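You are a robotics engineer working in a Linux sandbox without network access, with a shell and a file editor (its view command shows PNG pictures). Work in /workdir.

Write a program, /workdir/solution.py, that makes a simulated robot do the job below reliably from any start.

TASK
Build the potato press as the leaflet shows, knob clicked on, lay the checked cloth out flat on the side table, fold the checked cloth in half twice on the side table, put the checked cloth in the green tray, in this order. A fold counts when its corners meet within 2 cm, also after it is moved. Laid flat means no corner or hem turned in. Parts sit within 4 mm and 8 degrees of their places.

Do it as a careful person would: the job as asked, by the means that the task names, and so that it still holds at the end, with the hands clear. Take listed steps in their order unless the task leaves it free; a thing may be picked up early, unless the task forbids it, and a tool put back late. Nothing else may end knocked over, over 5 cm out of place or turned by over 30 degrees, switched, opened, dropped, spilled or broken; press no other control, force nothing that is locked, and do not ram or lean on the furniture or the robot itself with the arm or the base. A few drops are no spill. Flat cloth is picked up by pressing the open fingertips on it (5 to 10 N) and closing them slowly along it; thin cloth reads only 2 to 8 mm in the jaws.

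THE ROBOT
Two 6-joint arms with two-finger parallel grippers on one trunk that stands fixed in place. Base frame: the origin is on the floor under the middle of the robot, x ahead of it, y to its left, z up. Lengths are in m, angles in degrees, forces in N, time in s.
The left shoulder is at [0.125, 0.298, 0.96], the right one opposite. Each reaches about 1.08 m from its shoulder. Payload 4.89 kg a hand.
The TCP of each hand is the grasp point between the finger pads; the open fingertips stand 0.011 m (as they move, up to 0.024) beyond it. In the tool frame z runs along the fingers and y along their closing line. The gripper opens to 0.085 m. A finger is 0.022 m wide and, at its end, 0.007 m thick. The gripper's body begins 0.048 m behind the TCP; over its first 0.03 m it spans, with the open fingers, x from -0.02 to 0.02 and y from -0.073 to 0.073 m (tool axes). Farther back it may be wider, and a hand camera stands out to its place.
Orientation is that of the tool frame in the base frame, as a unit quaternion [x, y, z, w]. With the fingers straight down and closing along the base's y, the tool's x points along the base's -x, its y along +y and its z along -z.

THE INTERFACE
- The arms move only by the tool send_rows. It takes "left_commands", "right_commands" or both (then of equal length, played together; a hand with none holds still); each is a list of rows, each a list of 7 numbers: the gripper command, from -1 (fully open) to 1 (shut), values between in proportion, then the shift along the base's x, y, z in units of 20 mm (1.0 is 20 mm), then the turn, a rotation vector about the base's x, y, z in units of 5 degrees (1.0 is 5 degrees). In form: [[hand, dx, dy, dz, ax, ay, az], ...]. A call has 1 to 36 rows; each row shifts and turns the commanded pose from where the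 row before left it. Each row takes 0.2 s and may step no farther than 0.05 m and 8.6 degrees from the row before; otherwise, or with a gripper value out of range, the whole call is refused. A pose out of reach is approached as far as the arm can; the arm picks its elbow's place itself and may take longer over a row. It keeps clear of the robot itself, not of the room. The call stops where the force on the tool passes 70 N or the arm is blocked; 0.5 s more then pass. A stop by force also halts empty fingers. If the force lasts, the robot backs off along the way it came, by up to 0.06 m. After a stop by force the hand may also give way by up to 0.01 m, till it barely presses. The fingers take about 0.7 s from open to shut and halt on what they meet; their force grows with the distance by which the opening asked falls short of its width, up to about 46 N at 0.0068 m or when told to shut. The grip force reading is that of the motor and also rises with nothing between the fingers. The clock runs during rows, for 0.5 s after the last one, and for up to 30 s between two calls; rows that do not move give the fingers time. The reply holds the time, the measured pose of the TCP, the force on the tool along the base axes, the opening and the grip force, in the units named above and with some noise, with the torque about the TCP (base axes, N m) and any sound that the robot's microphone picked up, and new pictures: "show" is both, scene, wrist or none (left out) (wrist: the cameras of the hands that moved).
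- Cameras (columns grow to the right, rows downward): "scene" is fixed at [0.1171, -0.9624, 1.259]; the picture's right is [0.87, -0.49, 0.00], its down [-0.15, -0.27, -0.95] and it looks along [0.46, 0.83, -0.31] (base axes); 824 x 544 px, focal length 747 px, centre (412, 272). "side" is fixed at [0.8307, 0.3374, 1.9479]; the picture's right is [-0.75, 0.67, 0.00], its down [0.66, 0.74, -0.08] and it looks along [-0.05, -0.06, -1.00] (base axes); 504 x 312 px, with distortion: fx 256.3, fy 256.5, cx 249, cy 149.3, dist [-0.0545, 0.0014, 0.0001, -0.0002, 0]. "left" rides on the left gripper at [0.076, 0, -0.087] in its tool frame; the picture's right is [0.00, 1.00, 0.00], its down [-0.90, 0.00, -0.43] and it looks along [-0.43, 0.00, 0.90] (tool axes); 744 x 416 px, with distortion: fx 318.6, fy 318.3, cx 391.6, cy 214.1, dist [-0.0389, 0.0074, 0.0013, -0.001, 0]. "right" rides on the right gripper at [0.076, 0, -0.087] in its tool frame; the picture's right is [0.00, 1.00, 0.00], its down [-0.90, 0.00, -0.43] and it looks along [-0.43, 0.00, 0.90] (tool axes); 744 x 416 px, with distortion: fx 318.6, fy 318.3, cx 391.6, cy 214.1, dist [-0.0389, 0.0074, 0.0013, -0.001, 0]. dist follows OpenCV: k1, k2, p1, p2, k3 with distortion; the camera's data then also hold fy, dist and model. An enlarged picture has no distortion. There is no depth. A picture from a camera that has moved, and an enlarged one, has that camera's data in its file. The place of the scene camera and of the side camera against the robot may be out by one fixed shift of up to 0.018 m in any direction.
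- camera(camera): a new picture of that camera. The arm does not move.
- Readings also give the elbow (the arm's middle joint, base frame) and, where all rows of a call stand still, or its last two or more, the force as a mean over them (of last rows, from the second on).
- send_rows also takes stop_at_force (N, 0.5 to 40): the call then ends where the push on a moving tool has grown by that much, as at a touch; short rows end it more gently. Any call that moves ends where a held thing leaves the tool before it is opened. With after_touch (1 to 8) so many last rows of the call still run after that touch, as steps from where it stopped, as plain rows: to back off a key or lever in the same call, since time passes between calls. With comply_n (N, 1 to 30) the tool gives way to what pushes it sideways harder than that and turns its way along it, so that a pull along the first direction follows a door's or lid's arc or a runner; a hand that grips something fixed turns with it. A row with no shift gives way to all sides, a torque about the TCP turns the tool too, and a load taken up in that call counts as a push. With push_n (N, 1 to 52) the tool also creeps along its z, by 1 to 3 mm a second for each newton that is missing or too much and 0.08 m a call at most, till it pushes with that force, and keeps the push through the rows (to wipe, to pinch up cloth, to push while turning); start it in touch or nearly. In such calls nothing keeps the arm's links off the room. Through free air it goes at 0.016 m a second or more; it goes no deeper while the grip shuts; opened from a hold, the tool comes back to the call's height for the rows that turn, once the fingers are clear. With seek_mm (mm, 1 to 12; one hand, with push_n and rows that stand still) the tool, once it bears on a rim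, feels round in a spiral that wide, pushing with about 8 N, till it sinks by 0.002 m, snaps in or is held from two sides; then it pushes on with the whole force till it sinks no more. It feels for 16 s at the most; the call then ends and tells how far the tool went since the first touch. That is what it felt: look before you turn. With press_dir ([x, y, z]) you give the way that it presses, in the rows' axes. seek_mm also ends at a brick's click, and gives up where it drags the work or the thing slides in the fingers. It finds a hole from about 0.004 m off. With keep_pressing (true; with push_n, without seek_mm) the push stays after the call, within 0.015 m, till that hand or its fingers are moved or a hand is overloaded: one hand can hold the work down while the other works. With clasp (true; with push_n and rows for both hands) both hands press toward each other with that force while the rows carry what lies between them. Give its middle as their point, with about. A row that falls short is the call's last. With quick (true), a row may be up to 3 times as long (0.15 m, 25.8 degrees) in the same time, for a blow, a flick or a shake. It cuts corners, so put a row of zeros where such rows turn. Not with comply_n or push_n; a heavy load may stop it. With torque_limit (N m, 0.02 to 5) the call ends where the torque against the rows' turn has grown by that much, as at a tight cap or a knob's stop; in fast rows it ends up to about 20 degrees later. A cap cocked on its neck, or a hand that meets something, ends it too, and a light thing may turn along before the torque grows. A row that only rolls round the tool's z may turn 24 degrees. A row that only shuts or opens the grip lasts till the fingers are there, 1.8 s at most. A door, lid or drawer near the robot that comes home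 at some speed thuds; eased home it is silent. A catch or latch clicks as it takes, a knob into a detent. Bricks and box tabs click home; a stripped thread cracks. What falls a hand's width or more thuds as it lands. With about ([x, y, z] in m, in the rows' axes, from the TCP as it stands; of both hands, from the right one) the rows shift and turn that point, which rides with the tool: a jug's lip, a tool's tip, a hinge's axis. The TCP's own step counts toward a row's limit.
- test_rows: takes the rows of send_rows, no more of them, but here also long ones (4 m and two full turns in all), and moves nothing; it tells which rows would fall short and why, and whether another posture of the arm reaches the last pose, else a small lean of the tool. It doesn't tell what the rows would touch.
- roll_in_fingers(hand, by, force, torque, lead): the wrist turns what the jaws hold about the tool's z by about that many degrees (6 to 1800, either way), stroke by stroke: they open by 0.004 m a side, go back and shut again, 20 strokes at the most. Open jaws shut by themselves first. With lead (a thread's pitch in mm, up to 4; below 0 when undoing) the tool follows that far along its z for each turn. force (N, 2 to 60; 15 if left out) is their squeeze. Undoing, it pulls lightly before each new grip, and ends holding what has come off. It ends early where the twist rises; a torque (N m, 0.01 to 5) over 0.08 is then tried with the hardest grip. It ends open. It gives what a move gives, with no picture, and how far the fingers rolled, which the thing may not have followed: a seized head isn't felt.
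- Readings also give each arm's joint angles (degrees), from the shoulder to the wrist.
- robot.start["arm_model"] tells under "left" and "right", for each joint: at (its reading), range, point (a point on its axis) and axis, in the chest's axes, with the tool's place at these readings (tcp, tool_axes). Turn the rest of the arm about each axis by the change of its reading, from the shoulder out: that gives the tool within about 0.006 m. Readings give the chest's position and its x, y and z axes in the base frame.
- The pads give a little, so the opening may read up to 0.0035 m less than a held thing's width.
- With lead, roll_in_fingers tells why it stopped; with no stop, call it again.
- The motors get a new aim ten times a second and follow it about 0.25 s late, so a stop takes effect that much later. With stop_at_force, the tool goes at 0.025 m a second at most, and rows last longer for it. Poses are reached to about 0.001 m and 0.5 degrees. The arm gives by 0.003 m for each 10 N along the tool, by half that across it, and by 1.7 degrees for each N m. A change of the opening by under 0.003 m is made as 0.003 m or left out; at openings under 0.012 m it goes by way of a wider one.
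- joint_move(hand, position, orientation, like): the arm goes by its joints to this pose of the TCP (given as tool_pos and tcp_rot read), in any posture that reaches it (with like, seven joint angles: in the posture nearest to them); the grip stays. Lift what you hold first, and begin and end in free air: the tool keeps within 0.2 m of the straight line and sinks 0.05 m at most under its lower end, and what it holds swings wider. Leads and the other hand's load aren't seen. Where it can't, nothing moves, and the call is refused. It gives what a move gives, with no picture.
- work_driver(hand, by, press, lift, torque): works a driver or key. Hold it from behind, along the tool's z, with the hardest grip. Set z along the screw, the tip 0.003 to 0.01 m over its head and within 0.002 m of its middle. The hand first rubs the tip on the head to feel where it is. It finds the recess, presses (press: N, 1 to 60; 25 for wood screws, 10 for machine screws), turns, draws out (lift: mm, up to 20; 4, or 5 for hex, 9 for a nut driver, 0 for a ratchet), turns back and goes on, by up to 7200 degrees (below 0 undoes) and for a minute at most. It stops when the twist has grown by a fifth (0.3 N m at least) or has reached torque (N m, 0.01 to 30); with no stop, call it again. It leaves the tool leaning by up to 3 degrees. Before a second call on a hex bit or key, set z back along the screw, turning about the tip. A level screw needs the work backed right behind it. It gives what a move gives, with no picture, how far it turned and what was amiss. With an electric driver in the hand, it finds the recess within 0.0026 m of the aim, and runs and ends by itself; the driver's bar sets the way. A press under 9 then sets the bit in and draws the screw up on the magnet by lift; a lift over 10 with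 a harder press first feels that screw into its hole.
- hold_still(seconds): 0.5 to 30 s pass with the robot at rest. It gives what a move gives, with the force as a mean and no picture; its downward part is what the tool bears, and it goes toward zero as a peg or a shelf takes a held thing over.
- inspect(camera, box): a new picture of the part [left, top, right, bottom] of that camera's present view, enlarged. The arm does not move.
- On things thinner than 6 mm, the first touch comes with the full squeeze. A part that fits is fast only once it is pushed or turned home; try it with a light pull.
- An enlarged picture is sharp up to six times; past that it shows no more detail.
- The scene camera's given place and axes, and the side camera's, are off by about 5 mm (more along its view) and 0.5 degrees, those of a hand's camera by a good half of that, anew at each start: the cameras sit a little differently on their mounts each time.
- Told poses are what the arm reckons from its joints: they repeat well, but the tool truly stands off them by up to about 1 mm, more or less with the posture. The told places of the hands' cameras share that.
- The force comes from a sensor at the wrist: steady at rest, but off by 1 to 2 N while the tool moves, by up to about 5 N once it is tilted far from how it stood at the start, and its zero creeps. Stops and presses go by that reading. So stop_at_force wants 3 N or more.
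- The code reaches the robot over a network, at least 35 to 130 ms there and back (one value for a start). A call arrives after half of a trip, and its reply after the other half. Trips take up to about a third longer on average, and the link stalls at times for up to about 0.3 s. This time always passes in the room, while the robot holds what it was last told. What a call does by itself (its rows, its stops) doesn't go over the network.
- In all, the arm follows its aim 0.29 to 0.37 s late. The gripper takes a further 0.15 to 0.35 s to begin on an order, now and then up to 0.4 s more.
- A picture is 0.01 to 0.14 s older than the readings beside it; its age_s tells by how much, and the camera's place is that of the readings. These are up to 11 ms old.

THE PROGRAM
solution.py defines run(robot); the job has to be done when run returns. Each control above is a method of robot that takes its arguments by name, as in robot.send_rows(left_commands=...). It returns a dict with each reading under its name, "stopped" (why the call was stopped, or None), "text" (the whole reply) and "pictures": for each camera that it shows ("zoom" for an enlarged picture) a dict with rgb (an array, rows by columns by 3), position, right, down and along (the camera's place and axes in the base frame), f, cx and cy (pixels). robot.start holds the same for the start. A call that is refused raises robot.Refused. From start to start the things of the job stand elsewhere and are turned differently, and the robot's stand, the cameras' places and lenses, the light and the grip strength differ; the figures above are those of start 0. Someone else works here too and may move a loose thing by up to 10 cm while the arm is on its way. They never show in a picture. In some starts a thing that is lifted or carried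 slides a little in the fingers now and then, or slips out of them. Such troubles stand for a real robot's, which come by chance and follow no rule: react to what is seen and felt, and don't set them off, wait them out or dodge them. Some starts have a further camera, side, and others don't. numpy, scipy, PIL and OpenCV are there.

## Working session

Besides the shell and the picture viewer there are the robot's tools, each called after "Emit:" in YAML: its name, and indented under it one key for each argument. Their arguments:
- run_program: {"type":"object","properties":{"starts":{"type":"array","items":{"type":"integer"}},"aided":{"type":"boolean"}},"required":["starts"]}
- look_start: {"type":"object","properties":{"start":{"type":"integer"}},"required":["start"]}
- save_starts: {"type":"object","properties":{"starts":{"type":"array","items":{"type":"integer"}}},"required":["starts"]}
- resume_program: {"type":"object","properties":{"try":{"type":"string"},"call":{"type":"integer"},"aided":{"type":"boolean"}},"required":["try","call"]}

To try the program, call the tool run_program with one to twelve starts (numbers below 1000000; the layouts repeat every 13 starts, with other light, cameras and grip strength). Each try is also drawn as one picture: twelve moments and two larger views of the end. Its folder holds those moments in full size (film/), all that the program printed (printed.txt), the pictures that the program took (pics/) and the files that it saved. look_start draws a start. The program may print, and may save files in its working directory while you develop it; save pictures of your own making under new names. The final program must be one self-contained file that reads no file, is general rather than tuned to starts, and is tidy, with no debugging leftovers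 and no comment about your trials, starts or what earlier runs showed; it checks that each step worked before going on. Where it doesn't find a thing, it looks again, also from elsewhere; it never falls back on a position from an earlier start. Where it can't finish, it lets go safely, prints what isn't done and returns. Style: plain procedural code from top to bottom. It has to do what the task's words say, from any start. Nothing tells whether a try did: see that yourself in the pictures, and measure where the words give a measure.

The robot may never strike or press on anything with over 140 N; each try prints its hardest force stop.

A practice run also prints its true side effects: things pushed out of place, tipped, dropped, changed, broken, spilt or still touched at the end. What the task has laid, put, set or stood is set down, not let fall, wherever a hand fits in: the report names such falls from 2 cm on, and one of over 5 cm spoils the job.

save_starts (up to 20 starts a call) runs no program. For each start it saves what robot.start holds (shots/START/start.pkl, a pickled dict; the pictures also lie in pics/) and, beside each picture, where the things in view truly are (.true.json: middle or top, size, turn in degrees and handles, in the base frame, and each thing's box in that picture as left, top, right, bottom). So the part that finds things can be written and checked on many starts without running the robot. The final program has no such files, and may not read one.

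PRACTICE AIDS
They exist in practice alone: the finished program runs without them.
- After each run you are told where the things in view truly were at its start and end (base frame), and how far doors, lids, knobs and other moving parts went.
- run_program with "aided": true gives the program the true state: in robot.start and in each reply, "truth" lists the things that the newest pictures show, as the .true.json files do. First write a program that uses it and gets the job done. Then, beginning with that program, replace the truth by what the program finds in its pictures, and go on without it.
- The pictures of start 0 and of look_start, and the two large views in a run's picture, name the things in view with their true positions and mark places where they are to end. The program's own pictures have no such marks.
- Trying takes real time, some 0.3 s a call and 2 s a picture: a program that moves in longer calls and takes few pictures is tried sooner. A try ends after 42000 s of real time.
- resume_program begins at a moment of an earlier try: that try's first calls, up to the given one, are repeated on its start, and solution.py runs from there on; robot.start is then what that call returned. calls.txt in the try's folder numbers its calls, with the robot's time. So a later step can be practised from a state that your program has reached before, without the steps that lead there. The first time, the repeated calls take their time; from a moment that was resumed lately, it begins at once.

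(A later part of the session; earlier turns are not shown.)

Emit:
run_program:
  starts: [65,66,67,68,69,70,71,72,73,74,75,76]
  aided: true

```text
start 65: the program ran to its end; ended at 363 s after 209 calls; force stops 0; side effects: none; picture: runs/014_start65/film.png
truly, at the start (base frame, m): press beaker middle [0.871, 0.436, 0.777], turned 27.0 degrees; press sieve middle [0.883, 0.665, 0.775], turned -50.0 degrees; press plunger middle [0.741, 0.639, 0.789], turned 76.0 degrees; guide lid middle [0.746, 0.454, 0.751], turned -90.0 degrees; press knob middle [0.671, 0.362, 0.755], turned -75.0 degrees; checked cloth middle [0.858, 0.165, 0.759], its own corners [[0.773, 0.204, 0.749], [0.833, 0.106, 0.741], [0.955, 0.112, 0.741], [0.897, 0.312, 0.741]], 28% lying open; side table top [0.895, 0.2, 0.74], turned -90.0 degrees; cloth tray top [0.909, -0.182, 0.744], turned -58.0 degrees
truly, at the end (base frame, m): press beaker middle [0.855, 0.527, 0.777], turned 26.0 degrees; press sieve middle [0.855, 0.526, 0.805], turned -95.0 degrees; press plunger middle [0.856, 0.526, 0.822], turned 41.0 degrees; guide lid middle [0.856, 0.526, 0.845], turned -175.0 degrees; press knob middle [0.856, 0.526, 0.873], turned -110.0 degrees; checked cloth middle [0.663, 0.109, 0.744], its own corners [[0.745, 0.187, 0.743], [0.745, 0.185, 0.745], [0.741, 0.192, 0.754], [0.734, 0.186, 0.741]], 25% lying open; side table top [0.895, 0.2, 0.74], turned -90.0 degrees; cloth tray top [0.91, -0.183, 0.744], turned -59.0 degrees
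truly, parts that move: door lever turns from 0 (shut) to 40 (open) degrees: -0 at the start, -0 to -0 on the way, -0 at the end
solution.py:227: RuntimeWarning: All-NaN slice encountered
  tint = np.nanmedian(colours(picture, xy, TABLE)[..., 0], axis=1)
Not done: an arm fell short of its aim

start 66: the program ran to its end; ended at 352 s after 190 calls; force stops 0; side effects: none; picture: runs/014_start66/film.png
truly, at the start (base frame, m): press beaker middle [0.868, 0.509, 0.777], turned 35.0 degrees; press sieve middle [0.884, 0.684, 0.775], turned -173.0 degrees; press plunger middle [0.764, 0.662, 0.789], turned 48.0 degrees; guide lid middle [0.738, 0.516, 0.751], turned -85.0 degrees; press knob middle [0.851, 0.386, 0.755], turned 57.0 degrees; checked cloth middle [0.905, 0.207, 0.76], its own corners [[0.807, 0.223, 0.75], [0.872, 0.164, 0.741], [0.994, 0.139, 0.741], [0.984, 0.364, 0.747]], 32% lying open; cloth tray top [0.868, -0.178, 0.744], turned -65.0 degrees
truly, at the end (base frame, m): press beaker middle [0.868, 0.509, 0.777], turned 35.0 degrees; press sieve middle [0.868, 0.509, 0.805], turned 152.0 degrees; press plunger middle [0.869, 0.51, 0.822], turned 13.0 degrees; guide lid middle [0.869, 0.509, 0.845], turned -121.0 degrees; press knob middle [0.869, 0.51, 0.873], turned -68.0 degrees; checked cloth middle [0.664, 0.108, 0.744], its own corners [[0.751, 0.185, 0.744], [0.747, 0.179, 0.741], [0.739, 0.192, 0.742], [0.734, 0.186, 0.76]], 27% lying open; side table top [0.895, 0.2, 0.74], turned -90.0 degrees; cloth tray top [0.868, -0.178, 0.744], turned -65.0 degrees; green tray middle [0.868, -0.178, 0.752], turned -65.0 degrees
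truly, parts that move: door lever turns from 0 (shut) to 40 (open) degrees: -0 at the start, -0 to -0 on the way, -0 at the end
solution.py:227: RuntimeWarning: All-NaN slice encountered
  tint = np.nanmedian(colours(picture, xy, TABLE)[..., 0], axis=1)
Not done: the cloth is not in the fingers as it should be

start 67: the program ran to its end; ended at 583 s after 311 calls; force stops 0; side effects: none; picture: runs/014_start67/film.png
truly, at the start (base frame, m): press beaker middle [0.781, 0.367, 0.777], turned -83.0 degrees; press sieve middle [0.876, 0.505, 0.775], turned -29.0 degrees; press plunger middle [0.739, 0.72, 0.789], turned -128.0 degrees; guide lid middle [0.718, 0.555, 0.751], turned -119.0 degrees; press knob middle [0.642, 0.39, 0.755], turned -62.0 degrees; checked cloth middle [0.922, 0.186, 0.76], its own corners [[0.837, 0.208, 0.761], [0.894, 0.136, 0.741], [1.01, 0.121, 0.741], [0.974, 0.35, 0.741]], 29% lying open; side table top [0.895, 0.2, 0.74], turned -90.0 degrees; cloth tray top [0.865, -0.165, 0.744], turned -71.0 degrees
truly, at the end (base frame, m): press beaker middle [0.783, 0.535, 0.777], turned -98.0 degrees; press sieve middle [0.783, 0.534, 0.805], turned -64.0 degrees; press plunger middle [0.784, 0.533, 0.822], turned -149.0 degrees; guide lid middle [0.784, 0.533, 0.845], turned -154.0 degrees; press knob middle [0.784, 0.533, 0.873], turned -96.0 degrees; checked cloth middle [0.667, 0.116, 0.744], its own corners [[0.749, 0.192, 0.744], [0.755, 0.182, 0.744], [0.741, 0.2, 0.753], [0.741, 0.195, 0.744]], 27% lying open; side table top [0.895, 0.2, 0.74], turned -90.0 degrees; cloth tray top [0.882, -0.161, 0.744], turned -72.0 degrees; green tray middle [0.882, -0.161, 0.752], turned -72.0 degrees
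truly, parts that move: door lever turns from 0 (shut) to 40 (open) degrees: -0 at the start, -0 to -0 on the way, -0 at the end
solution.py:227: RuntimeWarning: All-NaN slice encountered
  tint = np.nanmedian(colours(picture, xy, TABLE)[..., 0], axis=1)
Not done: an arm fell short of its aim

start 68: the program ran to its end; ended at 289 s after 170 calls; force stops 0; side effects: wring cloth is still touched; picture: runs/014_start68/film.png
truly, at the start (base frame, m): press beaker middle [0.817, 0.53, 0.777], turned 169.0 degrees; press sieve middle [0.876, 0.699, 0.775], turned 37.0 degrees; press plunger middle [0.726, 0.694, 0.789], turned 96.0 degrees; guide lid middle [0.646, 0.539, 0.751], turned -51.0 degrees; press knob middle [0.812, 0.414, 0.755], turned -63.0 degrees; checked cloth middle [0.887, 0.206, 0.762], its own corners [[0.796, 0.22, 0.749], [0.854, 0.148, 0.741], [0.96, 0.128, 0.741], [0.965, 0.355, 0.762]], 29% lying open; cloth tray top [0.848, -0.153, 0.744], turned -117.0 degrees; door lever middle [0.489, 0.972, 1.021], turned to -0.0 degrees (shut 0.0, open 40.0)
truly, at the end (base frame, m): press beaker middle [0.814, 0.551, 0.777], turned 168.0 degrees; press sieve middle [0.814, 0.55, 0.805], turned 28.0 degrees; press plunger middle [0.814, 0.549, 0.822], turned 61.0 degrees; guide lid middle [0.815, 0.548, 0.845], turned -85.0 degrees; press knob middle [0.814, 0.549, 0.873], turned 157.0 degrees; checked cloth middle [0.911, 0.197, 0.754], its own corners [[0.733, 0.213, 0.741], [1.059, 0.294, 0.741], [1.057, 0.301, 0.751], [0.737, 0.218, 0.746]], 34% lying open; side table top [0.895, 0.2, 0.74], turned -90.0 degrees; cloth tray top [0.848, -0.153, 0.744], turned -117.0 degrees; green tray middle [0.848, -0.153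, 0.752], turned -117.0 degrees; potato press leaflet middle [1.077, 0.595, 0.873], turned -92.0 degrees
truly, parts that move: door lever turns from 0 (shut) to 40 (open) degrees: -0 at the start, -0 to -0 on the way, -0 at the end
solution.py:227: RuntimeWarning: All-NaN slice encountered
  tint = np.nanmedian(colours(picture, xy, TABLE)[..., 0], axis=1)
Not done: an arm fell short of its aim
give_up_hold()
    ~~~~~~~~~~~~^^
  File "solution.py", line 1018, in _w
    try: v = fn(*a, **k)
             ~~^^^^^^^^^
  File "solution.py", line 743, in give_up_hold
    move({hand: [pose(hand, tip(hand)[:2] + [x - middle[0], sideways], z, yaw_of(hand)) for x, z in way]
    ~~~~^^^^^^^^^^^^^^^^^^^^^^^^^^^^^^^^^^^^^^^^^^^^^^^^^^^^^^^^^^^^^^^^^^^^^^^^^^^^^^^^^^^^^^^^^^^^^^^^
          for hand in hands}, step=0.04)
          ^^^^^^^^^^^^^^^^^^^^^^^^^^^^^^
  File "solution.py", line 397, in move
    raise Failed("an arm fell short of its aim")
<run_path>.Failed: an arm fell short of its aim

start 69: the program ran to its end; ended at 699 s after 325 calls; force stops 0; side effects: none; picture: runs/014_start69/film.png
truly, at the start (base frame, m): press beaker middle [0.765, 0.409, 0.777], turned 36.0 degrees; press sieve middle [0.895, 0.638, 0.775], turned -49.0 degrees; press plunger middle [0.773, 0.607, 0.789], turned 89.0 degrees; guide lid middle [0.663, 0.624, 0.751], turned -162.0 degrees; press knob middle [0.652, 0.451, 0.755], turned 24.0 degrees; checked cloth middle [0.819, 0.182, 0.76], its own corners [[0.744, 0.226, 0.741], [0.78, 0.135, 0.741], [0.916, 0.113, 0.741], [0.9, 0.333, 0.741]], 31% lying open; side table top [0.895, 0.2, 0.74], turned -90.0 degrees; cloth tray top [0.889, -0.061, 0.744], turned -97.0 degrees; door lever middle [0.489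, 0.972, 1.021], turned to -0.0 degrees (shut 0.0, open 40.0)
truly, at the end (base frame, m): press beaker middle [0.784, 0.62, 0.777], turned 33.0 degrees; press sieve middle [0.785, 0.621, 0.805], turned -101.0 degrees; press plunger middle [0.786, 0.621, 0.822], turned 66.0 degrees; guide lid middle [0.786, 0.621, 0.845], turned 161.0 degrees; press knob middle [0.786, 0.621, 0.873], turned -14.0 degrees; checked cloth middle [0.8, 0.24, 0.741], its own corners [[0.647, 0.062, 0.741], [0.981, 0.093, 0.742], [0.947, 0.417, 0.756], [0.631, 0.388, 0.752]], 98% lying open; side table top [0.895, 0.2, 0.74], turned -90.0 degrees; cloth tray top [0.895, -0.065, 0.744], turned -98.0 degrees
truly, parts that move: door lever turns from 0 (shut) to 40 (open) degrees: -0 at the start, -0 to -0 on the way, -0 at the end
solution.py:227: RuntimeWarning: All-NaN slice encountered
  tint = np.nanmedian(colours(picture, xy, TABLE)[..., 0], axis=1)
Not done: the cloth is not in the fingers as it should be

start 70: the program ran to its end; ended at 272 s after 161 calls; force stops 0; side effects: wring cloth is still touched; picture: runs/014_start70/film.png
truly, at the start (base frame, m): press beaker middle [0.765, 0.416, 0.777], turned -2.0 degrees; press sieve middle [0.872, 0.634, 0.775], turned -108.0 degrees; press plunger middle [0.683, 0.685, 0.789], turned -19.0 degrees; guide lid middle [0.737, 0.556, 0.751], turned -87.0 degrees; press knob middle [0.665, 0.354, 0.755], turned -13.0 degrees; checked cloth middle [0.857, 0.148, 0.759], its own corners [[0.764, 0.157, 0.75], [0.812, 0.087, 0.741], [0.938, 0.07, 0.741], [0.903, 0.309, 0.741]], 28% lying open; side table top [0.895, 0.2, 0.74], turned -90.0 degrees; cloth tray top [0.894, -0.114, 0.744], turned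 -99.0 degrees
truly, at the end (base frame, m): press beaker middle [0.782, 0.573, 0.777], turned -2.0 degrees; press sieve middle [0.782, 0.571, 0.805], turned -158.0 degrees; press plunger middle [0.781, 0.572, 0.822], turned -54.0 degrees; guide lid middle [0.781, 0.571, 0.845], turned -122.0 degrees; press knob middle [0.781, 0.572, 0.873], turned -107.0 degrees; checked cloth middle [0.911, 0.217, 0.755], its own corners [[0.734, 0.226, 0.741], [1.043, 0.292, 0.741], [1.053, 0.325, 0.75], [0.737, 0.238, 0.741]], 35% lying open; side table top [0.895, 0.2, 0.74], turned -90.0 degrees; cloth tray top [0.894, -0.114, 0.744], turned -99.0 degrees; potato press leaflet middle [1.075, 0.531, 0.873], turned -89.0 degrees; green tray middle [0.894, -0.114, 0.752], turned -99.0 degrees
truly, parts that move: door lever turns from 0 (shut) to 40 (open) degrees: -0 at the start, -0 to -0 on the way, -0 at the end
solution.py:227: RuntimeWarning: All-NaN slice encountered
  tint = np.nanmedian(colours(picture, xy, TABLE)[..., 0], axis=1)
Not done: an arm fell short of its aim
give_up_hold()
    ~~~~~~~~~~~~^^
  File "solution.py", line 1018, in _w
    try: v = fn(*a, **k)
             ~~^^^^^^^^^
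  File "solution.py", line 743, in give_up_hold
    move({hand: [pose(hand, tip(hand)[:2] + [x - middle[0], sideways], z, yaw_of(hand)) for x, z in way]
    ~~~~^^^^^^^^^^^^^^^^^^^^^^^^^^^^^^^^^^^^^^^^^^^^^^^^^^^^^^^^^^^^^^^^^^^^^^^^^^^^^^^^^^^^^^^^^^^^^^^^
          for hand in hands}, step=0.04)
          ^^^^^^^^^^^^^^^^^^^^^^^^^^^^^^
  File "solution.py", line 397, in move
    raise Failed("an arm fell short of its aim")
<run_path>.Failed: an arm fell short of its aim

start 71: the program ran to its end; ended at 301 s after 173 calls; force stops 0; side effects: wring cloth is still touched; picture: runs/014_start71/film.png
truly, at the start (base frame, m): press beaker middle [0.797, 0.457, 0.777], turned -80.0 degrees; press sieve middle [0.877, 0.641, 0.775], turned -85.0 degrees; press plunger middle [0.697, 0.701, 0.789], turned 137.0 degrees; guide lid middle [0.657, 0.551, 0.751], turned -46.0 degrees; press knob middle [0.67, 0.332, 0.755], turned -8.0 degrees; checked cloth middle [0.827, 0.215, 0.76], its own corners [[0.733, 0.242, 0.746], [0.798, 0.165, 0.741], [0.935, 0.163, 0.741], [0.826, 0.347, 0.741]], 27% lying open; side table top [0.895, 0.25, 0.74], turned -90.0 degrees; cloth tray top [0.792, -0.116, 0.744], turned -65.0 degrees; green tray middle [0.792, -0.116, 0.752], turned -65.0 degrees
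truly, at the end (base frame, m): press beaker middle [0.783, 0.589, 0.777], turned -82.0 degrees; press sieve middle [0.784, 0.588, 0.805], turned -121.0 degrees; press plunger middle [0.785, 0.589, 0.822], turned 108.0 degrees; guide lid middle [0.785, 0.589, 0.845], turned -83.0 degrees; press knob middle [0.785, 0.589, 0.873], turned -45.0 degrees; checked cloth middle [0.89, 0.232, 0.757], its own corners [[0.716, 0.256, 0.743], [1.032, 0.3, 0.741], [1.043, 0.321, 0.754], [0.715, 0.266, 0.741]], 33% lying open; side table top [0.895, 0.25, 0.74], turned -90.0 degrees; cloth tray top [0.792, -0.116, 0.744], turned -65.0 degrees; green tray middle [0.792, -0.116, 0.752], turned -65.0 degrees; potato press leaflet middle [1.084, 0.655, 0.873], turned -90.0 degrees
truly, parts that move: door lever turns from 0 (shut) to 40 (open) degrees: -0 at the start, -0 to -0 on the way, -0 at the end
solution.py:227: RuntimeWarning: All-NaN slice encountered
  tint = np.nanmedian(colours(picture, xy, TABLE)[..., 0], axis=1)
Not done: an arm fell short of its aim
old
    move({hand: [pose(hand, tip(hand)[:2] + [x - middle[0], sideways], z, yaw_of(hand)) for x, z in way]
    ~~~~^^^^^^^^^^^^^^^^^^^^^^^^^^^^^^^^^^^^^^^^^^^^^^^^^^^^^^^^^^^^^^^^^^^^^^^^^^^^^^^^^^^^^^^^^^^^^^^^
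          for hand in hands}, step=0.04)
          ^^^^^^^^^^^^^^^^^^^^^^^^^^^^^^
  File "solution.py", line 394, in move
    if send(rows, **options):
       ~~~~^^^^^^^^^^^^^^^^^
  File "solution.py", line 364, in send
    raise Failed(stopped)
<run_path>.Failed: stopped in row 11 (left hand): the arm was blocked (arm near the other arm); the commanded pose is now the measured one

start 72: the program ran to its end; ended at 349 s after 195 calls; force stops 0; side effects: wring cloth is still touched; picture: runs/014_start72/film.png
truly, at the start (base frame, m): press beaker middle [0.867, 0.447, 0.777], turned -80.0 degrees; press sieve middle [0.904, 0.587, 0.775], turned -84.0 degrees; press plunger middle [0.79, 0.657, 0.789], turned -11.0 degrees; guide lid middle [0.74, 0.393, 0.751], turned 11.0 degrees; press knob middle [0.657, 0.511, 0.755], turned 64.0 degrees; checked cloth middle [0.847, 0.15, 0.765], its own corners [[0.778, 0.184, 0.741], [0.834, 0.091, 0.741], [0.926, 0.085, 0.741], [0.846, 0.266, 0.764]], 18% lying open; cloth tray top [0.826, -0.07, 0.744], turned -104.0 degrees; door lever middle [0.489, 0.972, 1.021], turned to -0.0 degrees (shut 0.0, open 40.0); green tray middle [0.826, -0.07, 0.752], turned -104.0 degrees
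truly, at the end (base frame, m): press beaker middle [0.835, 0.626, 0.777], turned -79.0 degrees; press sieve middle [0.835, 0.625, 0.805], turned -89.0 degrees; press plunger middle [0.836, 0.625, 0.822], turned -46.0 degrees; guide lid middle [0.835, 0.625, 0.845], turned -67.0 degrees; press knob middle [0.836, 0.625, 0.873], turned 29.0 degrees; checked cloth middle [0.908, 0.262, 0.754], its own corners [[0.728, 0.264, 0.741], [1.039, 0.333, 0.741], [1.053, 0.365, 0.745], [0.738, 0.269, 0.753]], 34% lying open; side table top [0.895, 0.2, 0.74], turned -90.0 degrees; cloth tray top [0.826, -0.07, 0.744], turned -104.0 degrees; green tray middle [0.826, -0.07, 0.752], turned -104.0 degrees; potato press leaflet middle [1.084, 0.605, 0.873], turned -90.0 degrees
truly, parts that move: door lever turns from 0 (shut) to 40 (open) degrees: -0 at the start, -0 to -0 on the way, -0 at the end
solution.py:227: RuntimeWarning: All-NaN slice encountered
  tint = np.nanmedian(colours(picture, xy, TABLE)[..., 0], axis=1)
Not done: an arm fell short of its aim
give_up_hold()
    ~~~~~~~~~~~~^^
  File "solution.py", line 1018, in _w
    try: v = fn(*a, **k)
             ~~^^^^^^^^^
  File "solution.py", line 743, in give_up_hold
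    move({hand: [pose(hand, tip(hand)[:2] + [x - middle[0], sideways], z, yaw_of(hand)) for x, z in way]
    ~~~~^^^^^^^^^^^^^^^^^^^^^^^^^^^^^^^^^^^^^^^^^^^^^^^^^^^^^^^^^^^^^^^^^^^^^^^^^^^^^^^^^^^^^^^^^^^^^^^^
          for hand in hands}, step=0.04)
          ^^^^^^^^^^^^^^^^^^^^^^^^^^^^^^
  File "solution.py", line 397, in move
    raise Failed("an arm fell short of its aim")
<run_path>.Failed: an arm fell short of its aim

start 73: the program ran to its end; ended at 323 s after 190 calls; force stops 0; side effects: none; picture: runs/014_start73/film.png
truly, at the start (base frame, m): press beaker middle [0.9, 0.45, 0.777], turned -45.0 degrees; press sieve middle [0.899, 0.63, 0.775], turned -164.0 degrees; press plunger middle [0.696, 0.642, 0.789], turned 173.0 degrees; guide lid middle [0.69, 0.422, 0.751], turned 70.0 degrees; press knob middle [0.789, 0.468, 0.755], turned 10.0 degrees; checked cloth middle [0.862, 0.168, 0.761], its own corners [[0.777, 0.213, 0.752], [0.827, 0.123, 0.741], [0.923, 0.07, 0.741], [0.964, 0.298, 0.741]], 30% lying open; side table top [0.895, 0.2, 0.74], turned -90.0 degrees; cloth tray top [0.858, -0.165, 0.744], turned -116.0 degrees
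truly, at the end (base frame, m): press beaker middle [0.884, 0.54, 0.777], turned -46.0 degrees; press sieve middle [0.885, 0.538, 0.805], turned 159.0 degrees; press plunger middle [0.886, 0.537, 0.822], turned 136.0 degrees; guide lid middle [0.886, 0.537, 0.845], turned -18.0 degrees; press knob middle [0.886, 0.537, 0.873], turned -41.0 degrees; checked cloth middle [0.782, 0.11, 0.745], its own corners [[0.637, 0.188, 0.741], [0.917, 0.171, 0.741], [0.929, 0.191, 0.752], [0.643, 0.19, 0.745]], 43% lying open; side table top [0.895, 0.2, 0.74], turned -90.0 degrees; cloth tray top [0.858, -0.165, 0.744], turned -116.0 degrees; green tray middle [0.858, -0.165, 0.752], turned -116.0 degrees
truly, parts that move: door lever turns from 0 (shut) to 40 (open) degrees: -0 at the start, -0 to -0 on the way, -0 at the end
solution.py:227: RuntimeWarning: All-NaN slice encountered
  tint = np.nanmedian(colours(picture, xy, TABLE)[..., 0], axis=1)
Not done: the cloth is not in the fingers as it should be

start 74: the program ran to its end; ended at 589 s after 309 calls; force stops 0; side effects: wring cloth is still touched; picture: runs/014_start74/film.png
truly, at the start (base frame, m): press beaker middle [0.878, 0.494, 0.777], turned -58.0 degrees; press sieve middle [0.882, 0.663, 0.775], turned -1.0 degrees; press plunger middle [0.745, 0.585, 0.789], turned -90.0 degrees; guide lid middle [0.708, 0.346, 0.751], turned 179.0 degrees; press knob middle [0.666, 0.676, 0.755], turned -113.0 degrees; checked cloth middle [0.828, 0.141, 0.762], its own corners [[0.738, 0.175, 0.748], [0.795, 0.091, 0.741], [0.908, 0.054, 0.741], [0.908, 0.291, 0.741]], 31% lying open; side table top [0.895, 0.2, 0.74], turned -90.0 degrees; cloth tray top [0.839, -0.081, 0.744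], turned -94.0 degrees; door lever middle [0.489, 0.972, 1.021], turned to -0.0 degrees (shut 0.0, open 40.0); green tray middle [0.839, -0.081, 0.752], turned -94.0 degrees
truly, at the end (base frame, m): press beaker middle [0.86, 0.598, 0.777], turned -58.0 degrees; press sieve middle [0.859, 0.597, 0.805], turned -35.0 degrees; press plunger middle [0.86, 0.597, 0.822], turned -170.0 degrees; guide lid middle [0.859, 0.597, 0.845], turned 144.0 degrees; press knob middle [0.86, 0.597, 0.873], turned -147.0 degrees; checked cloth middle [0.914, 0.24, 0.754], its own corners [[1.065, 0.307, 0.741], [0.738, 0.245, 0.741], [0.734, 0.257, 0.741], [1.05, 0.342, 0.751]], 36% lying open; side table top [0.895, 0.2, 0.74], turned -90.0 degrees; cloth tray top [0.839, -0.081, 0.744], turned -94.0 degrees; green tray middle [0.839, -0.081, 0.752], turned -94.0 degrees; potato press leaflet middle [1.074, 0.603, 0.873], turned -91.0 degrees
truly, parts that move: door lever turns from 0 (shut) to 40 (open) degrees: -0 at the start, -0 to -0 on the way, -0 at the end
solution.py:227: RuntimeWarning: All-NaN slice encountered
  tint = np.nanmedian(colours(picture, xy, TABLE)[..., 0], axis=1)
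Not done: an arm fell short of its aim
give_up_hold()
    ~~~~~~~~~~~~^^
  File "solution.py", line 1018, in _w
    try: v = fn(*a, **k)
             ~~^^^^^^^^^
  File "solution.py", line 743, in give_up_hold
    move({hand: [pose(hand, tip(hand)[:2] + [x - middle[0], sideways], z, yaw_of(hand)) for x, z in way]
    ~~~~^^^^^^^^^^^^^^^^^^^^^^^^^^^^^^^^^^^^^^^^^^^^^^^^^^^^^^^^^^^^^^^^^^^^^^^^^^^^^^^^^^^^^^^^^^^^^^^^
          for hand in hands}, step=0.04)
          ^^^^^^^^^^^^^^^^^^^^^^^^^^^^^^
  File "solution.py", line 397, in move
    raise Failed("an arm fell short of its aim")
<run_path>.Failed: an arm fell short of its aim

start 75: the program ran to its end; ended at 413 s after 209 calls; force stops 0; side effects: wring cloth is still touched; picture: runs/014_start75/film.png
truly, at the start (base frame, m): press beaker middle [0.886, 0.443, 0.777], turned -88.0 degrees; press sieve middle [0.908, 0.598, 0.775], turned -135.0 degrees; press plunger middle [0.776, 0.543, 0.789], turned -99.0 degrees; guide lid middle [0.714, 0.41, 0.751], turned -15.0 degrees; press knob middle [0.66, 0.645, 0.755], turned -79.0 degrees; checked cloth middle [0.907, 0.173, 0.76], its own corners [[0.812, 0.186, 0.741], [0.896, 0.115, 0.741], [1.013, 0.124, 0.741], [0.911, 0.348, 0.741]], 35% lying open; side table top [0.895, 0.2, 0.74], turned -90.0 degrees; cloth tray top [0.891, -0.086, 0.744], turned -99.0 degrees; door lever middle [0.489, 0.972, 1.021], turned to -0.0 degrees (shut 0.0, open 40.0)
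truly, at the end (base frame, m): press beaker middle [0.857, 0.601, 0.777], turned -88.0 degrees; press sieve middle [0.857, 0.6, 0.805], turned 175.0 degrees; press plunger middle [0.858, 0.6, 0.822], turned -89.0 degrees; guide lid middle [0.857, 0.6, 0.845], turned -50.0 degrees; press knob middle [0.858, 0.6, 0.873], turned -115.0 degrees; checked cloth middle [0.895, 0.242, 0.758], its own corners [[1.023, 0.317, 0.741], [0.719, 0.26, 0.741], [0.717, 0.273, 0.742], [1.022, 0.317, 0.777]], 32% lying open; side table top [0.895, 0.2, 0.74], turned -90.0 degrees; cloth tray top [0.891, -0.086, 0.744], turned -99.0 degrees; green tray middle [0.891, -0.086, 0.752], turned -99.0 degrees; potato press leaflet middle [1.084, 0.605, 0.873], turned -90.0 degrees
truly, parts that move: door lever turns from 0 (shut) to 40 (open) degrees: -0 at the start, -0 to -0 on the way, -0 at the end
solution.py:227: RuntimeWarning: All-NaN slice encountered
  tint = np.nanmedian(colours(picture, xy, TABLE)[..., 0], axis=1)
Not done: an arm fell short of its aim
give_up_hold()
    ~~~~~~~~~~~~^^
  File "solution.py", line 1018, in _w
    try: v = fn(*a, **k)
             ~~^^^^^^^^^
  File "solution.py", line 743, in give_up_hold
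    move({hand: [pose(hand, tip(hand)[:2] + [x - middle[0], sideways], z, yaw_of(hand)) for x, z in way]
    ~~~~^^^^^^^^^^^^^^^^^^^^^^^^^^^^^^^^^^^^^^^^^^^^^^^^^^^^^^^^^^^^^^^^^^^^^^^^^^^^^^^^^^^^^^^^^^^^^^^^
          for hand in hands}, step=0.04)
          ^^^^^^^^^^^^^^^^^^^^^^^^^^^^^^
  File "solution.py", line 397, in move
    raise Failed("an arm fell short of its aim")
<run_path>.Failed: an arm fell short of its aim

start 76: the program ran to its end; ended at 309 s after 173 calls; force stops 0; side effects: wring cloth is still touched; picture: runs/014_start76/film.png
truly, at the start (base frame, m): press beaker middle [0.678, 0.304, 0.777], turned 115.0 degrees; press sieve middle [0.896, 0.579, 0.775], turned 109.0 degrees; press plunger middle [0.685, 0.686, 0.789], turned -166.0 degrees; guide lid middle [0.745, 0.504, 0.751], turned -92.0 degrees; press knob middle [0.765, 0.403, 0.755], turned -91.0 degrees; checked cloth middle [0.868, 0.136, 0.762], its own corners [[0.776, 0.176, 0.741], [0.844, 0.078, 0.741], [0.947, 0.069, 0.741], [0.885, 0.293, 0.741]], 30% lying open; side table top [0.895, 0.2, 0.74], turned -90.0 degrees; cloth tray top [0.838, -0.102, 0.744], turned -120.0 degrees; green tray middle [0.838, -0.102, 0.752], turned -120.0 degrees; door lever middle [0.489, 0.972, 1.021], turned to -0.0 degrees (shut 0.0, open 40.0)
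truly, at the end (base frame, m): press beaker middle [0.73, 0.607, 0.777], turned 115.0 degrees; press sieve middle [0.73, 0.605, 0.805], turned 74.0 degrees; press plunger middle [0.731, 0.604, 0.822], turned 159.0 degrees; guide lid middle [0.731, 0.604, 0.845], turned -97.0 degrees; press knob middle [0.731, 0.604, 0.873], turned -81.0 degrees; checked cloth middle [0.916, 0.251, 0.755], its own corners [[0.737, 0.259, 0.741], [1.06, 0.35, 0.741], [1.054, 0.357, 0.747], [0.747, 0.261, 0.743]], 34% lying open; side table top [0.895, 0.2, 0.74], turned -90.0 degrees; cloth tray top [0.838, -0.102, 0.744], turned -120.0 degrees; green tray middle [0.838, -0.102, 0.752], turned -120.0 degrees; potato press leaflet middle [1.084, 0.605, 0.873], turned -90.0 degrees
truly, parts that move: door lever turns from 0 (shut) to 40 (open) degrees: -0 at the start, -0 to -0 on the way, -0 at the end
solution.py:227: RuntimeWarning: All-NaN slice encountered
  tint = np.nanmedian(colours(picture, xy, TABLE)[..., 0], axis=1)
Not done: an arm fell short of its aim
give_up_hold()
    ~~~~~~~~~~~~^^
  File "solution.py", line 1018, in _w
    try: v = fn(*a, **k)
             ~~^^^^^^^^^
  File "solution.py", line 743, in give_up_hold
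    move({hand: [pose(hand, tip(hand)[:2] + [x - middle[0], sideways], z, yaw_of(hand)) for x, z in way]
    ~~~~^^^^^^^^^^^^^^^^^^^^^^^^^^^^^^^^^^^^^^^^^^^^^^^^^^^^^^^^^^^^^^^^^^^^^^^^^^^^^^^^^^^^^^^^^^^^^^^^
          for hand in hands}, step=0.04)
          ^^^^^^^^^^^^^^^^^^^^^^^^^^^^^^
  File "solution.py", line 397, in move
    raise Failed("an arm fell short of its aim")
<run_path>.Failed: an arm fell short of its aim
```

```bash
cd /workdir; sed -n '/OK build_press/,$p' runs/014_start65/log.txt | grep -v "OK spot\|pic \|OK cloth_in" | cut -c1-210 | sed -n '1,140p'
```

```text
OK build_press [] 
  151.8 #106 search 11 l [721,100,1131] F[0,0,-1] w85.3  
OK front_edge [] 0.5921
  153.4 #108 search/find_tray 3 l [740,0,1130] F[1,0,0] w85.3  
OK tray_in [] ([0.906, -0.1812], 31.7)
  156.8 #110 make_room 12 l [884,367,935] F[1,-1,-1] w60.5  
  159.1 #111 make_room 8 l [883,365,759] F[1,-2,-1] w60.5  
  162.1 #112 make_room 11 l [862,489,758] F[2,-5,0] w60.7  
  164.4 #113 make_room 8 l [868,455,935] F[0,-2,-2] w60.5  
  166.4 #114 make_room 6 l [868,454,935] F[0,0,0] w60.5  
  168.0 #115 look_over/find_built_press/make_room 1 l [865,473,962] F[0,0,0] w85.3  
OK outline ['lid'] ([0.8559, 0.5253], 0.88)
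OK make_room [] 
  170.8 #117 search/find_cloth/lay_flat 10 l [712,157,1130] F[0,0,0] w85.3  
  173.0 #119 find_cloth/lay_flat 6 l [860,187,991] F[0,0,0] w85.3  
CLOTH findcloth-layflatZ 0.28 [[773,204,9],[833,106,1],[955,112,1],[897,312,1]]
OK outmost_tip [] [0.8954, 0.3097]
OK outmost_tip [] [0.7744, 0.1977]
  175.3 #121 pinch/take_tips/lay_flat 7 l [893,294,800] F[0,-1,0] w40.5  
  176.8 #122 pinch/take_tips/lay_flat 4 l [894,294,745] F[0,0,0] w40.5  
  181.2 #123 set_fingers/pinch/take_tips 10 l [895,293,742] F[1,-1,7] w2.5  
  182.3 #124 pinch/take_tips/lay_flat 2 l [894,294,759] F[0,0,0] w2.5  
OK pinch [] 
  183.7 #125 take_tips/lay_flat 3 l [911,341,748] F[0,-1,0] w2.5  
  185.2 #126 set_fingers/release/take_tips 1 l [911,341,748] F[0,0,0] w40.5  
  186.8 #127 release/take_tips/lay_flat 4 l [911,341,827] F[0,0,-1] w40.5  
OK take_tips [] 
  187.9 #128 raise_hands/search/find_cloth 2 l [911,340,905] F[0,0,0] w40.5  
  190.5 #129 search/find_cloth/lay_flat 9 l [711,158,1131] F[0,0,0] w85.3  
  192.6 #131 find_cloth/lay_flat 5 l [854,228,1013] F[0,0,0] w85.3  
CLOTH findcloth-layflatZ 0.35 [[763,201,1],[838,121,1],[974,123,1],[918,361,1]]
OK outmost_tip [] [0.9119, 0.36]
OK outmost_tip [] [0.7629, 0.201]
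  195.2 #133 pinch/take_tips/lay_flat 8 l [910,344,801] F[0,0,0] w40.5  
  196.7 #134 pinch/take_tips/lay_flat 4 l [910,344,744] F[0,-1,0] w40.5  
  201.2 #135 set_fingers/pinch/take_tips 10 l [910,343,741] F[0,-2,7] w2.0  
  202.3 #136 pinch/take_tips/lay_flat 2 l [909,343,758] F[0,0,0] w2.0  
OK pinch [] 
  206.4 #137 pinch/take_tips/lay_flat 17 r [778,202,799] F[1,0,0] w39.5  
  207.9 #138 pinch/take_tips/lay_flat 4 r [778,201,746] F[1,0,0] w39.5  
  211.4 #139 set_fingers/pinch/take_tips 10 r [779,202,742] F[-1,-1,7] w2.5  
  212.5 #140 pinch/take_tips/lay_flat 2 r [779,201,758] F[1,0,0] w2.5  
OK pinch [] 
OK take_tips [] 
  216.4 #141 spread/lay_flat 16 l [537,253,1060] F[1,0,0] w2.0 r [537,59,1060] F[0,0,0] w2.5  
  219.2 #142 spread/lay_flat 13 l [536,293,1059] F[1,-3,0] w2.0 r [537,20,1059] F[-1,2,0] w2.5 STOP stopped in row 11 (right hand): the force on the tool changed by as much as was asked; the commanded pose now 
  223.5 #143 spread/lay_flat 18 l [938,292,749] F[0,-2,0] w2.0 r [936,20,749] F[0,2,0] w2.5  
  224.8 #144 set_fingers/spread/lay_flat 1 l [938,293,748] F[1,0,0] w25.3 r [937,20,748] F[1,0,0] w25.3  
  226.5 #145 spread/lay_flat 5 l [956,292,819] F[0,0,-1] w25.3 r [957,20,820] F[1,0,-1] w25.3  
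OK spread [] 
  227.8 #146 raise_hands/park/find_cloth 3 r [957,20,905] F[1,0,-1] w25.3  
  231.4 #147 park/find_cloth/lay_flat 14 r [549,-300,990] F[-1,0,0] w85.3  
  233.0 #148 raise_hands/search/find_cloth 3 l [957,292,905] F[0,1,-1] w25.3  
  235.5 #149 search/find_cloth/lay_flat 9 l [712,158,1130] F[0,1,0] w85.3  
  237.1 #151 find_cloth/lay_flat 3 l [781,218,1176] F[0,-1,0] w85.3  
CLOTH findcloth-layflatZ 0.88 [[956,38,19],[693,77,1],[734,407,1],[971,332,2]]
OK corners_of [] [[0.6859, 0.0727], [0.7296, 0.409], [1.0106, 0.3596], [0.9899, 0.0317]]
OK corner_gaps [] [0.0077, 0.0052, 0.0104, 0.0059]
OK lies_square [] 0.0
OK outmost_tip [] [0.7342, 0.4062]
OK outmost_tip [] [0.6922, 0.0772]
  241.2 #153 pinch/take_near_corners/lay_flat 15 l [745,392,800] F[1,0,0] w35.2 r [707,89,800] F[0,0,0] w35.5  
  242.9 #154 pinch/take_near_corners/lay_flat 4 l [745,392,745] F[0,0,0] w35.2 r [706,88,745] F[0,0,0] w35.5  
  247.0 #155 set_fingers/pinch/take_near_corners 9 l [747,391,742] F[1,0,7] w2.0 r [707,88,742] F[2,0,7] w2.5  
  248.2 #156 pinch/take_near_corners/lay_flat 2 l [745,392,758] F[0,0,0] w1.5 r [706,88,757] F[0,0,0] w2.5  
OK pinch [] 
OK take_near_corners [] 
  251.6 #157 spread/lay_flat 13 l [537,286,1060] F[0,0,0] w1.5 r [537,26,1060] F[0,0,0] w2.5  
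  254.0 #158 spread/lay_flat 7 l [537,313,1061] F[0,-3,0] w1.5 r [537,0,1061] F[0,3,0] w2.5 STOP stopped in row 7 (left hand): the force on the tool changed by as much as was asked; the commanded pose now li 
  258.3 #159 spread/lay_flat 17 l [923,312,746] F[0,-3,1] w2.0 r [922,1,747] F[0,2,0] w2.5  
  259.8 #160 set_fingers/spread/lay_flat 1 l [923,312,746] F[0,0,0] w24.8 r [922,1,748] F[1,0,0] w25.3  
  261.6 #161 spread/lay_flat 5 l [943,313,820] F[0,0,0] w24.8 r [941,1,820] F[0,0,-1] w25.3  
OK spread [] 
  263.0 #162 raise_hands/park/find_cloth 3 r [942,1,905] F[1,0,0] w25.3  
  266.4 #163 park/find_cloth/lay_flat 13 r [549,-300,991] F[0,0,0] w85.3  
  267.8 #164 raise_hands/search/find_cloth 3 l [943,313,905] F[0,0,0] w24.8  
  270.9 #165 search/find_cloth/lay_flat 12 l [712,157,1131] F[0,0,0] w84.8  
  272.1 #167 find_cloth/lay_flat 1 l [706,153,1128] F[0,0,0] w84.8  
CLOTH findcloth-layflatZ 0.97 [[621,-12,6],[944,-11,16],[954,316,9],[630,317,1]]
OK corners_of [] [[0.6146, -0.0121], [0.6223, 0.3209], [0.9562, 0.3148], [0.9563, -0.0167]]
OK corner_gaps [] [0.0051, 0.0092, 0.0016, 0.0026]
OK sides_of [] [0.3331, 0.334, 0.3316, 0.3417]
OK lies_square [] 1.0
  277.1 #169 smooth_far_corners/lay_flat 20 l [948,308,744] F[0,0,0] w0.0 r [948,-9,744] F[0,1,1] w0.0  
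  279.4 #170 set_fingers/press_down/smooth_far_corners 8 l [948,308,742] F[-1,0,5] w0.0 r [949,-9,744] F[-1,0,5] w0.0  
  280.7 #171 smooth_far_corners/lay_flat 3 l [948,308,820] F[0,0,0] w0.0 r [949,-9,819] F[0,0,0] w0.0  
OK smooth_far_corners [] 
  282.0 #172 raise_hands/park/find_cloth 3 r [949,-9,905] F[1,0,0] w0.0  
  285.5 #173 park/find_cloth/lay_flat 13 r [549,-300,990] F[-1,0,0] w85.3  
  286.8 #174 raise_hands/search/find_cloth 3 l [948,308,905] F[0,0,0] w0.0  
  289.3 #175 search/find_cloth/lay_flat 9 l [712,159,1130] F[0,0,0] w85.3  
  290.4 #177 find_cloth/lay_flat 1 l [707,149,1131] F[0,0,0] w85.3  
CLOTH findcloth-layflatZ 0.99 [[624,-15,6],[953,-13,14],[956,319,2],[631,316,1]]
OK corners_of [] [[0.6174, -0.0149], [0.6238, 0.3195], [0.9581, 0.3158], [0.9593, -0.0185]]
OK corner_gaps [] [0.0046, 0.0088, 0.0012, 0.0004]
OK sides_of [] [0.3344, 0.3343, 0.3343, 0.3419]
OK lies_square [] 1.0
OK lay_flat [] 
  294.2 #179 pinch/fold_once 14 l [943,149,799] F[0,0,0] w50.5 r [635,153,800] F[-1,0,0] w50.5  
  295.8 #180 pinch/fold_once 4 l [942,149,745] F[0,0,0] w50.5 r [635,151,745] F[0,0,0] w50.5  
  310.6 #181 set_fingers/pinch/fold_once 12 l [943,149,742] F[-1,0,7] w2.5 r [636,152,742] F[0,1,7] w2.7  
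  311.7 #182 pinch/fold_once 2 l [942,149,758] F[0,-1,0] w2.5 r [635,152,758] F[0,0,-1] w2.7  
OK pinch [] 
  313.0 #183 fold_once 3 l [942,149,820] F[0,1,0] w2.5 r [635,151,820] F[0,0,-1] w2.7  
CLOTH f1lift 0.64 [[624,42,6],[952,42,12],[957,258,1],[631,258,1]]
  318.1 #186 fold_once 21 l [935,28,749] F[0,0,2] w2.5 r [628,28,749] F[0,0,0] w2.7  
  319.6 #187 set_fingers/release/fold_once 1 l [935,28,749] F[0,0,1] w40.5 r [628,28,748] F[0,0,0] w40.0  
  321.1 #188 release/fold_once 4 l [936,28,829] F[0,0,0] w40.5 r [628,28,828] F[0,0,-1] w40.0  
  322.3 #189 raise_hands/park/find_cloth 2 r [628,29,905] F[0,0,-1] w40.0  
  324.8 #190 park/find_cloth/fold_once 9 r [550,-301,989] F[0,0,0] w85.3  
  325.9 #191 raise_hands/search/find_cloth 2 l [936,28,904] F[0,0,0] w40.5  
  328.4 #192 search/find_cloth/fold_once 9 l [712,88,1130] F[0,0,0] w85.3  
  329.5 #194 find_cloth/fold_once 1 l [699,96,1134] F[0,0,0] w85.3  
CLOTH findcloth-foldonceZ 0.49 [[615,177,1],[953,173,1],[952,180,9],[623,176,3]]
OK corners_of [] [[0.6103, 0.012], [0.6147, 0.1805], [0.9581, 0.1809], [0.953, 0.0114]]
OK sides_of [] [0.1685, 0.3434, 0.1696, 0.3426]
OK fold_once [] 
  333.3 #196 pinch/fold_again 14 l [786,163,800] F[0,0,0] w50.5 r [783,33,800] F[0,0,0] w50.5  
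  334.8 #197 pinch/fold_again 4 l [786,163,745] F[0,0,0] w50.5 r [782,33,745] F[0,0,0] w50.5  
  340.3 #198 set_fingers/pinch/fold_again 12 l [786,163,743] F[-2,1,7] w4.0 r [783,34,742] F[0,1,6] w3.5  
  341.4 #199 pinch/fold_again 2 l [786,163,759] F[0,0,0] w4.0 r [782,33,758] F[0,0,0] w3.5  
OK pinch [] 
  343.1 #200 fold_again 5 l [785,163,920] F[1,0,-1] w4.0 r [782,34,920] F[0,0,-1] w3.5  
  347.8 #201 move_abreast/fold_again 20 l [591,173,745] F[2,1,1] w3.5 r [591,42,745] F[3,0,0] w3.5  
CLOTH f2laid 0.25 [[745,187,3],[745,185,4],[741,192,14],[734,186,1]]
  349.2 #203 draw_back/fold_again 3 l [591,173,749] F[1,1,0] w19.5 r [591,42,749] F[3,0,0] w20.5  
  350.8 #204 draw_back/fold_again 4 l [516,173,776] F[2,1,0] w19.5 r [516,43,776] F[3,0,0] w20.5  
  352.3 #205 raise_hands/park/find_cloth 9 r [516,43,823] F[2,0,0] w20.5  ODD ['right hand out of reach, approached as far as the arm can: row 4 (row 4: the arm would meet the other arm; short by 0.012 m and 6.
FAIL fold_again [] an arm fell short of its aim
OK give_up_hold [] 
  354.8 #206 raise_hands/park 9 l [516,173,906] F[0,0,0] w19.5  
  357.9 #207 park 12 l [551,500,990] F[-1,0,1] w84.8  
  359.8 #208 raise_hands/park 6 r [516,43,905] F[0,0,0] w20.5  
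  362.9 #209 park 12 r [550,-300,990] F[-1,0,0] w85.3  
END 362.9
```

```bash
cd /workdir && for s in 66 67 68 69 70 71 72 73 74 75 76; do echo "== $s"; sed -n '/OK build_press/,$p' runs/014_start$s/log.txt | grep  "CLOTH\|^FAIL\|ODD\|OK take_\|OK smooth\|lies_sq" | grep -v "FAIL take_" | sed 's/findcloth-//; s/ \[\]//; s/CLOTH //' | cut -c1-250 | sed -E 's/(F\[[^]]*\])//g' | tail -22; done 2>&1 | cut -c1-230 > /tmp/o.txt; sed -n '1,120p' /tmp/o.txt
```

```text
== 66
layflatZ 0.32 [[807,223,10],[872,164,1],[994,139,1],[984,364,7]]
OK take_tips 
layflatZ 0.89 [[1000,14,19],[684,54,1],[714,385,1],[942,331,6]]
OK lies_square 0.0
OK take_near_corners 
layflatZ 0.97 [[624,-27,1],[945,-4,11],[950,311,12],[632,299,9]]
OK lies_square 1.0
OK take_near_corners 
layflatZ 0.97 [[950,-6,16],[624,1,1],[623,330,1],[952,314,8]]
OK lies_square 1.0
OK smooth_far_corners 
layflatZ 1.0 [[959,-8,5],[624,1,1],[623,330,1],[958,322,6]]
OK lies_square 1.0
f1lift 0.67 [[955,47,5],[624,58,1],[621,270,1],[955,266,6]]
foldonceZ 0.53 [[955,174,1],[618,172,4],[614,179,6],[949,171,15]]
FAIL fold_again the cloth is not in the fingers as it should be
== 67
layflatZ 0.68 [[1010,34,12],[815,-61,1],[694,243,1],[931,314,1]]
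OK lies_square 0.0
FAIL pinch stopped in row 3 (right hand): the held thing left the tool; the commanded pose is now the measured one
layflatZ 0.68 [[1010,34,12],[815,-61,1],[694,243,1],[931,314,1]]
OK lies_square 0.0
FAIL pinch stopped in row 5 (right hand): the held thing left the tool; the commanded pose is now the measured one
layflatZ 0.68 [[1010,35,11],[815,-61,1],[695,242,2],[931,314,1]]
OK lies_square 0.0
FAIL pinch stopped in row 2 (right hand): the held thing left the tool; the commanded pose is now the measured one
layflatZ 0.67 [[1009,38,9],[809,-57,1],[681,235,7],[917,316,1]]
OK lies_square 0.0
OK take_near_corners 
layflatZ 0.99 [[622,-5,3],[946,0,17],[956,329,7],[625,327,1]]
OK lies_square 1.0
OK smooth_far_corners 
layflatZ 0.99 [[623,-7,3],[953,-2,14],[957,329,5],[625,326,1]]
OK lies_square 1.0
f1lift 0.65 [[624,49,3],[950,50,13],[956,269,5],[626,267,1]]
foldonceZ 0.5 [[613,180,1],[951,180,1],[951,186,8],[618,182,1]]
f2laid 0.27 [[749,192,4],[754,182,4],[740,200,12],[740,196,4]]
  571.9 #307 raise_hands/park/find_cloth 9 r [517,49,822]  w20.3  ODD ['right hand out of reach, approached as far as the arm can: row 4 (row 4: the arm would meet the other arm; short by 0.012 m and 6.0 degrees)']
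FAIL fold_again an arm fell short of its aim
== 68
layflatZ 0.29 [[796,220,9],[854,148,1],[960,128,1],[965,355,22]]
OK take_tips 
layflatZ 0.99 [[989,16,11],[664,52,1],[696,382,1],[1028,336,4]]
OK lies_square 1.0
OK take_near_corners 
layflatZ 0.98 [[625,9,7],[947,11,16],[952,344,15],[626,340,3]]
OK lies_square 1.0
OK smooth_far_corners 
layflatZ 1.0 [[625,9,7],[953,11,14],[957,343,11],[626,340,3]]
OK lies_square 1.0
f1lift 0.66 [[624,65,7],[952,66,13],[956,284,10],[627,281,4]]
  284.7 #169 fold_once 21 l [937,311,896]  w2.3 r [630,308,903]  w2.3  ODD ['right hand out of reach, approached as far as the arm can: row 9 (row 9: the arm would meet the other arm; short by 0.008 m and 0.0 degrees)']
FAIL fold_once an arm fell short of its aim
  288.5 #170 give_up_hold 12 l [1068,182,790]  w2.3 r [767,179,788]  w2.3  ODD ['left hand out of reach, approached as far as the arm can: row 10 (row 10: the arm would meet the other arm; short by 0.013 m and 4.0 degrees)', 'righ
FAIL give_up_hold an arm fell short of its aim
== 69
layflatZ 0.78 [[945,189,18],[627,196,5],[635,398,1],[947,385,18]]
OK lies_square 0.0
OK take_near_corners 
layflatZ 0.79 [[646,166,1],[978,181,8],[956,381,14],[630,362,9]]
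OK lies_square 0.0
OK take_near_corners 
layflatZ 0.84 [[938,180,6],[675,84,11],[632,348,1],[960,372,3]]
OK lies_square 0.0
OK take_near_corners 
layflatZ 0.9 [[621,149,7],[956,140,1],[946,405,17],[633,408,13]]
OK lies_square 0.0
OK take_near_corners 
layflatZ 0.87 [[944,112,33],[632,131,3],[625,402,1],[955,384,4]]
OK lies_square 0.0
OK take_near_corners 
layflatZ 0.81 [[644,122,2],[945,147,14],[917,400,4],[632,382,13]]
OK lies_square 0.0
OK take_near_corners 
layflatZ 0.95 [[958,83,1],[640,79,22],[624,407,1],[954,388,4]]
OK lies_square 0.0
OK take_near_corners 
FAIL lay_flat the cloth is not in the fingers as it should be
== 70
layflatZ 0.28 [[764,157,10],[812,87,1],[938,70,1],[903,309,1]]
OK take_tips 
layflatZ 0.96 [[968,36,3],[641,96,1],[704,425,1],[951,327,2]]
OK lies_square 0.0
OK take_near_corners 
layflatZ 0.98 [[622,25,1],[942,39,13],[951,358,14],[627,359,1]]
OK lies_square 1.0
OK smooth_far_corners 
layflatZ 0.99 [[622,25,1],[945,37,12],[957,358,7],[627,359,1]]
OK lies_square 1.0
f1lift 0.65 [[619,85,1],[943,89,12],[954,304,5],[626,303,1]]
  268.8 #160 fold_once 21 l [935,323,920]  w2.4 r [628,315,920]  w2.4  ODD ['right hand out of reach, approached as far as the arm can: row 8 (row 8: the arm would meet the other arm; short by 0.008 m and 1.0 degrees)']
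FAIL fold_once an arm fell short of its aim
  271.7 #161 give_up_hold 12 l [1069,207,789]  w2.4 r [766,199,789]  w2.4  ODD ['left hand out of reach, approached as far as the arm can: row 10 (row 10: the arm would meet the other arm; short by 0.01 m and 3.0 degrees)', 'right
FAIL give_up_hold an arm fell short of its aim
== 71
layflatZ 0.27 [[733,242,6],[798,165,1],[935,163,1],[826,347,1]]
OK take_tips 
layflatZ 0.33 [[725,225,5],[802,169,1],[938,168,1],[857,411,1]]
OK take_tips 
layflatZ 0.85 [[934,84,21],[695,45,1],[661,380,1],[942,352,22]]
OK lies_square 0.0
OK take_near_corners 
layflatZ 0.99 [[636,39,1],[962,52,17],[951,378,15],[624,372,1]]
OK lies_square 1.0
OK smooth_far_corners 
layflatZ 1.0 [[645,32,1],[973,46,15],[959,377,12],[629,363,1]]
OK lies_square 1.0
f1lift 0.67 [[642,86,1],[967,100,15],[962,320,10],[630,308,1]]
  297.9 #172 fold_once 21 l [936,337,920]  w2.3 r [630,320,920]  w2.3  ODD ['right hand out of reach, approached as far as the arm can: row 8 (row 8: the arm would meet the other arm; short by 0.016 m and 2.0 degrees)']
FAIL fold_once an arm fell short of its aim
FAIL give_up_hold stopped in row 11 (left hand): the arm was blocked (arm near the other arm); the commanded pose is now the measured one
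== 72
layflatZ 0.18 [[778,184,1],[834,91,1],[926,85,1],[846,266,24]]
FAIL pinch the cloth is not in the fingers as it should be
layflatZ 0.22 [[776,186,1],[834,91,1],[929,95,1],[882,283,1]]
OK take_tips 
layflatZ 0.25 [[770,208,1],[831,93,1],[954,129,1],[886,343,5]]
FAIL pinch the cloth is not in the fingers as it should be
layflatZ 0.25 [[769,208,1],[831,93,1],[966,144,1],[909,350,1]]
```

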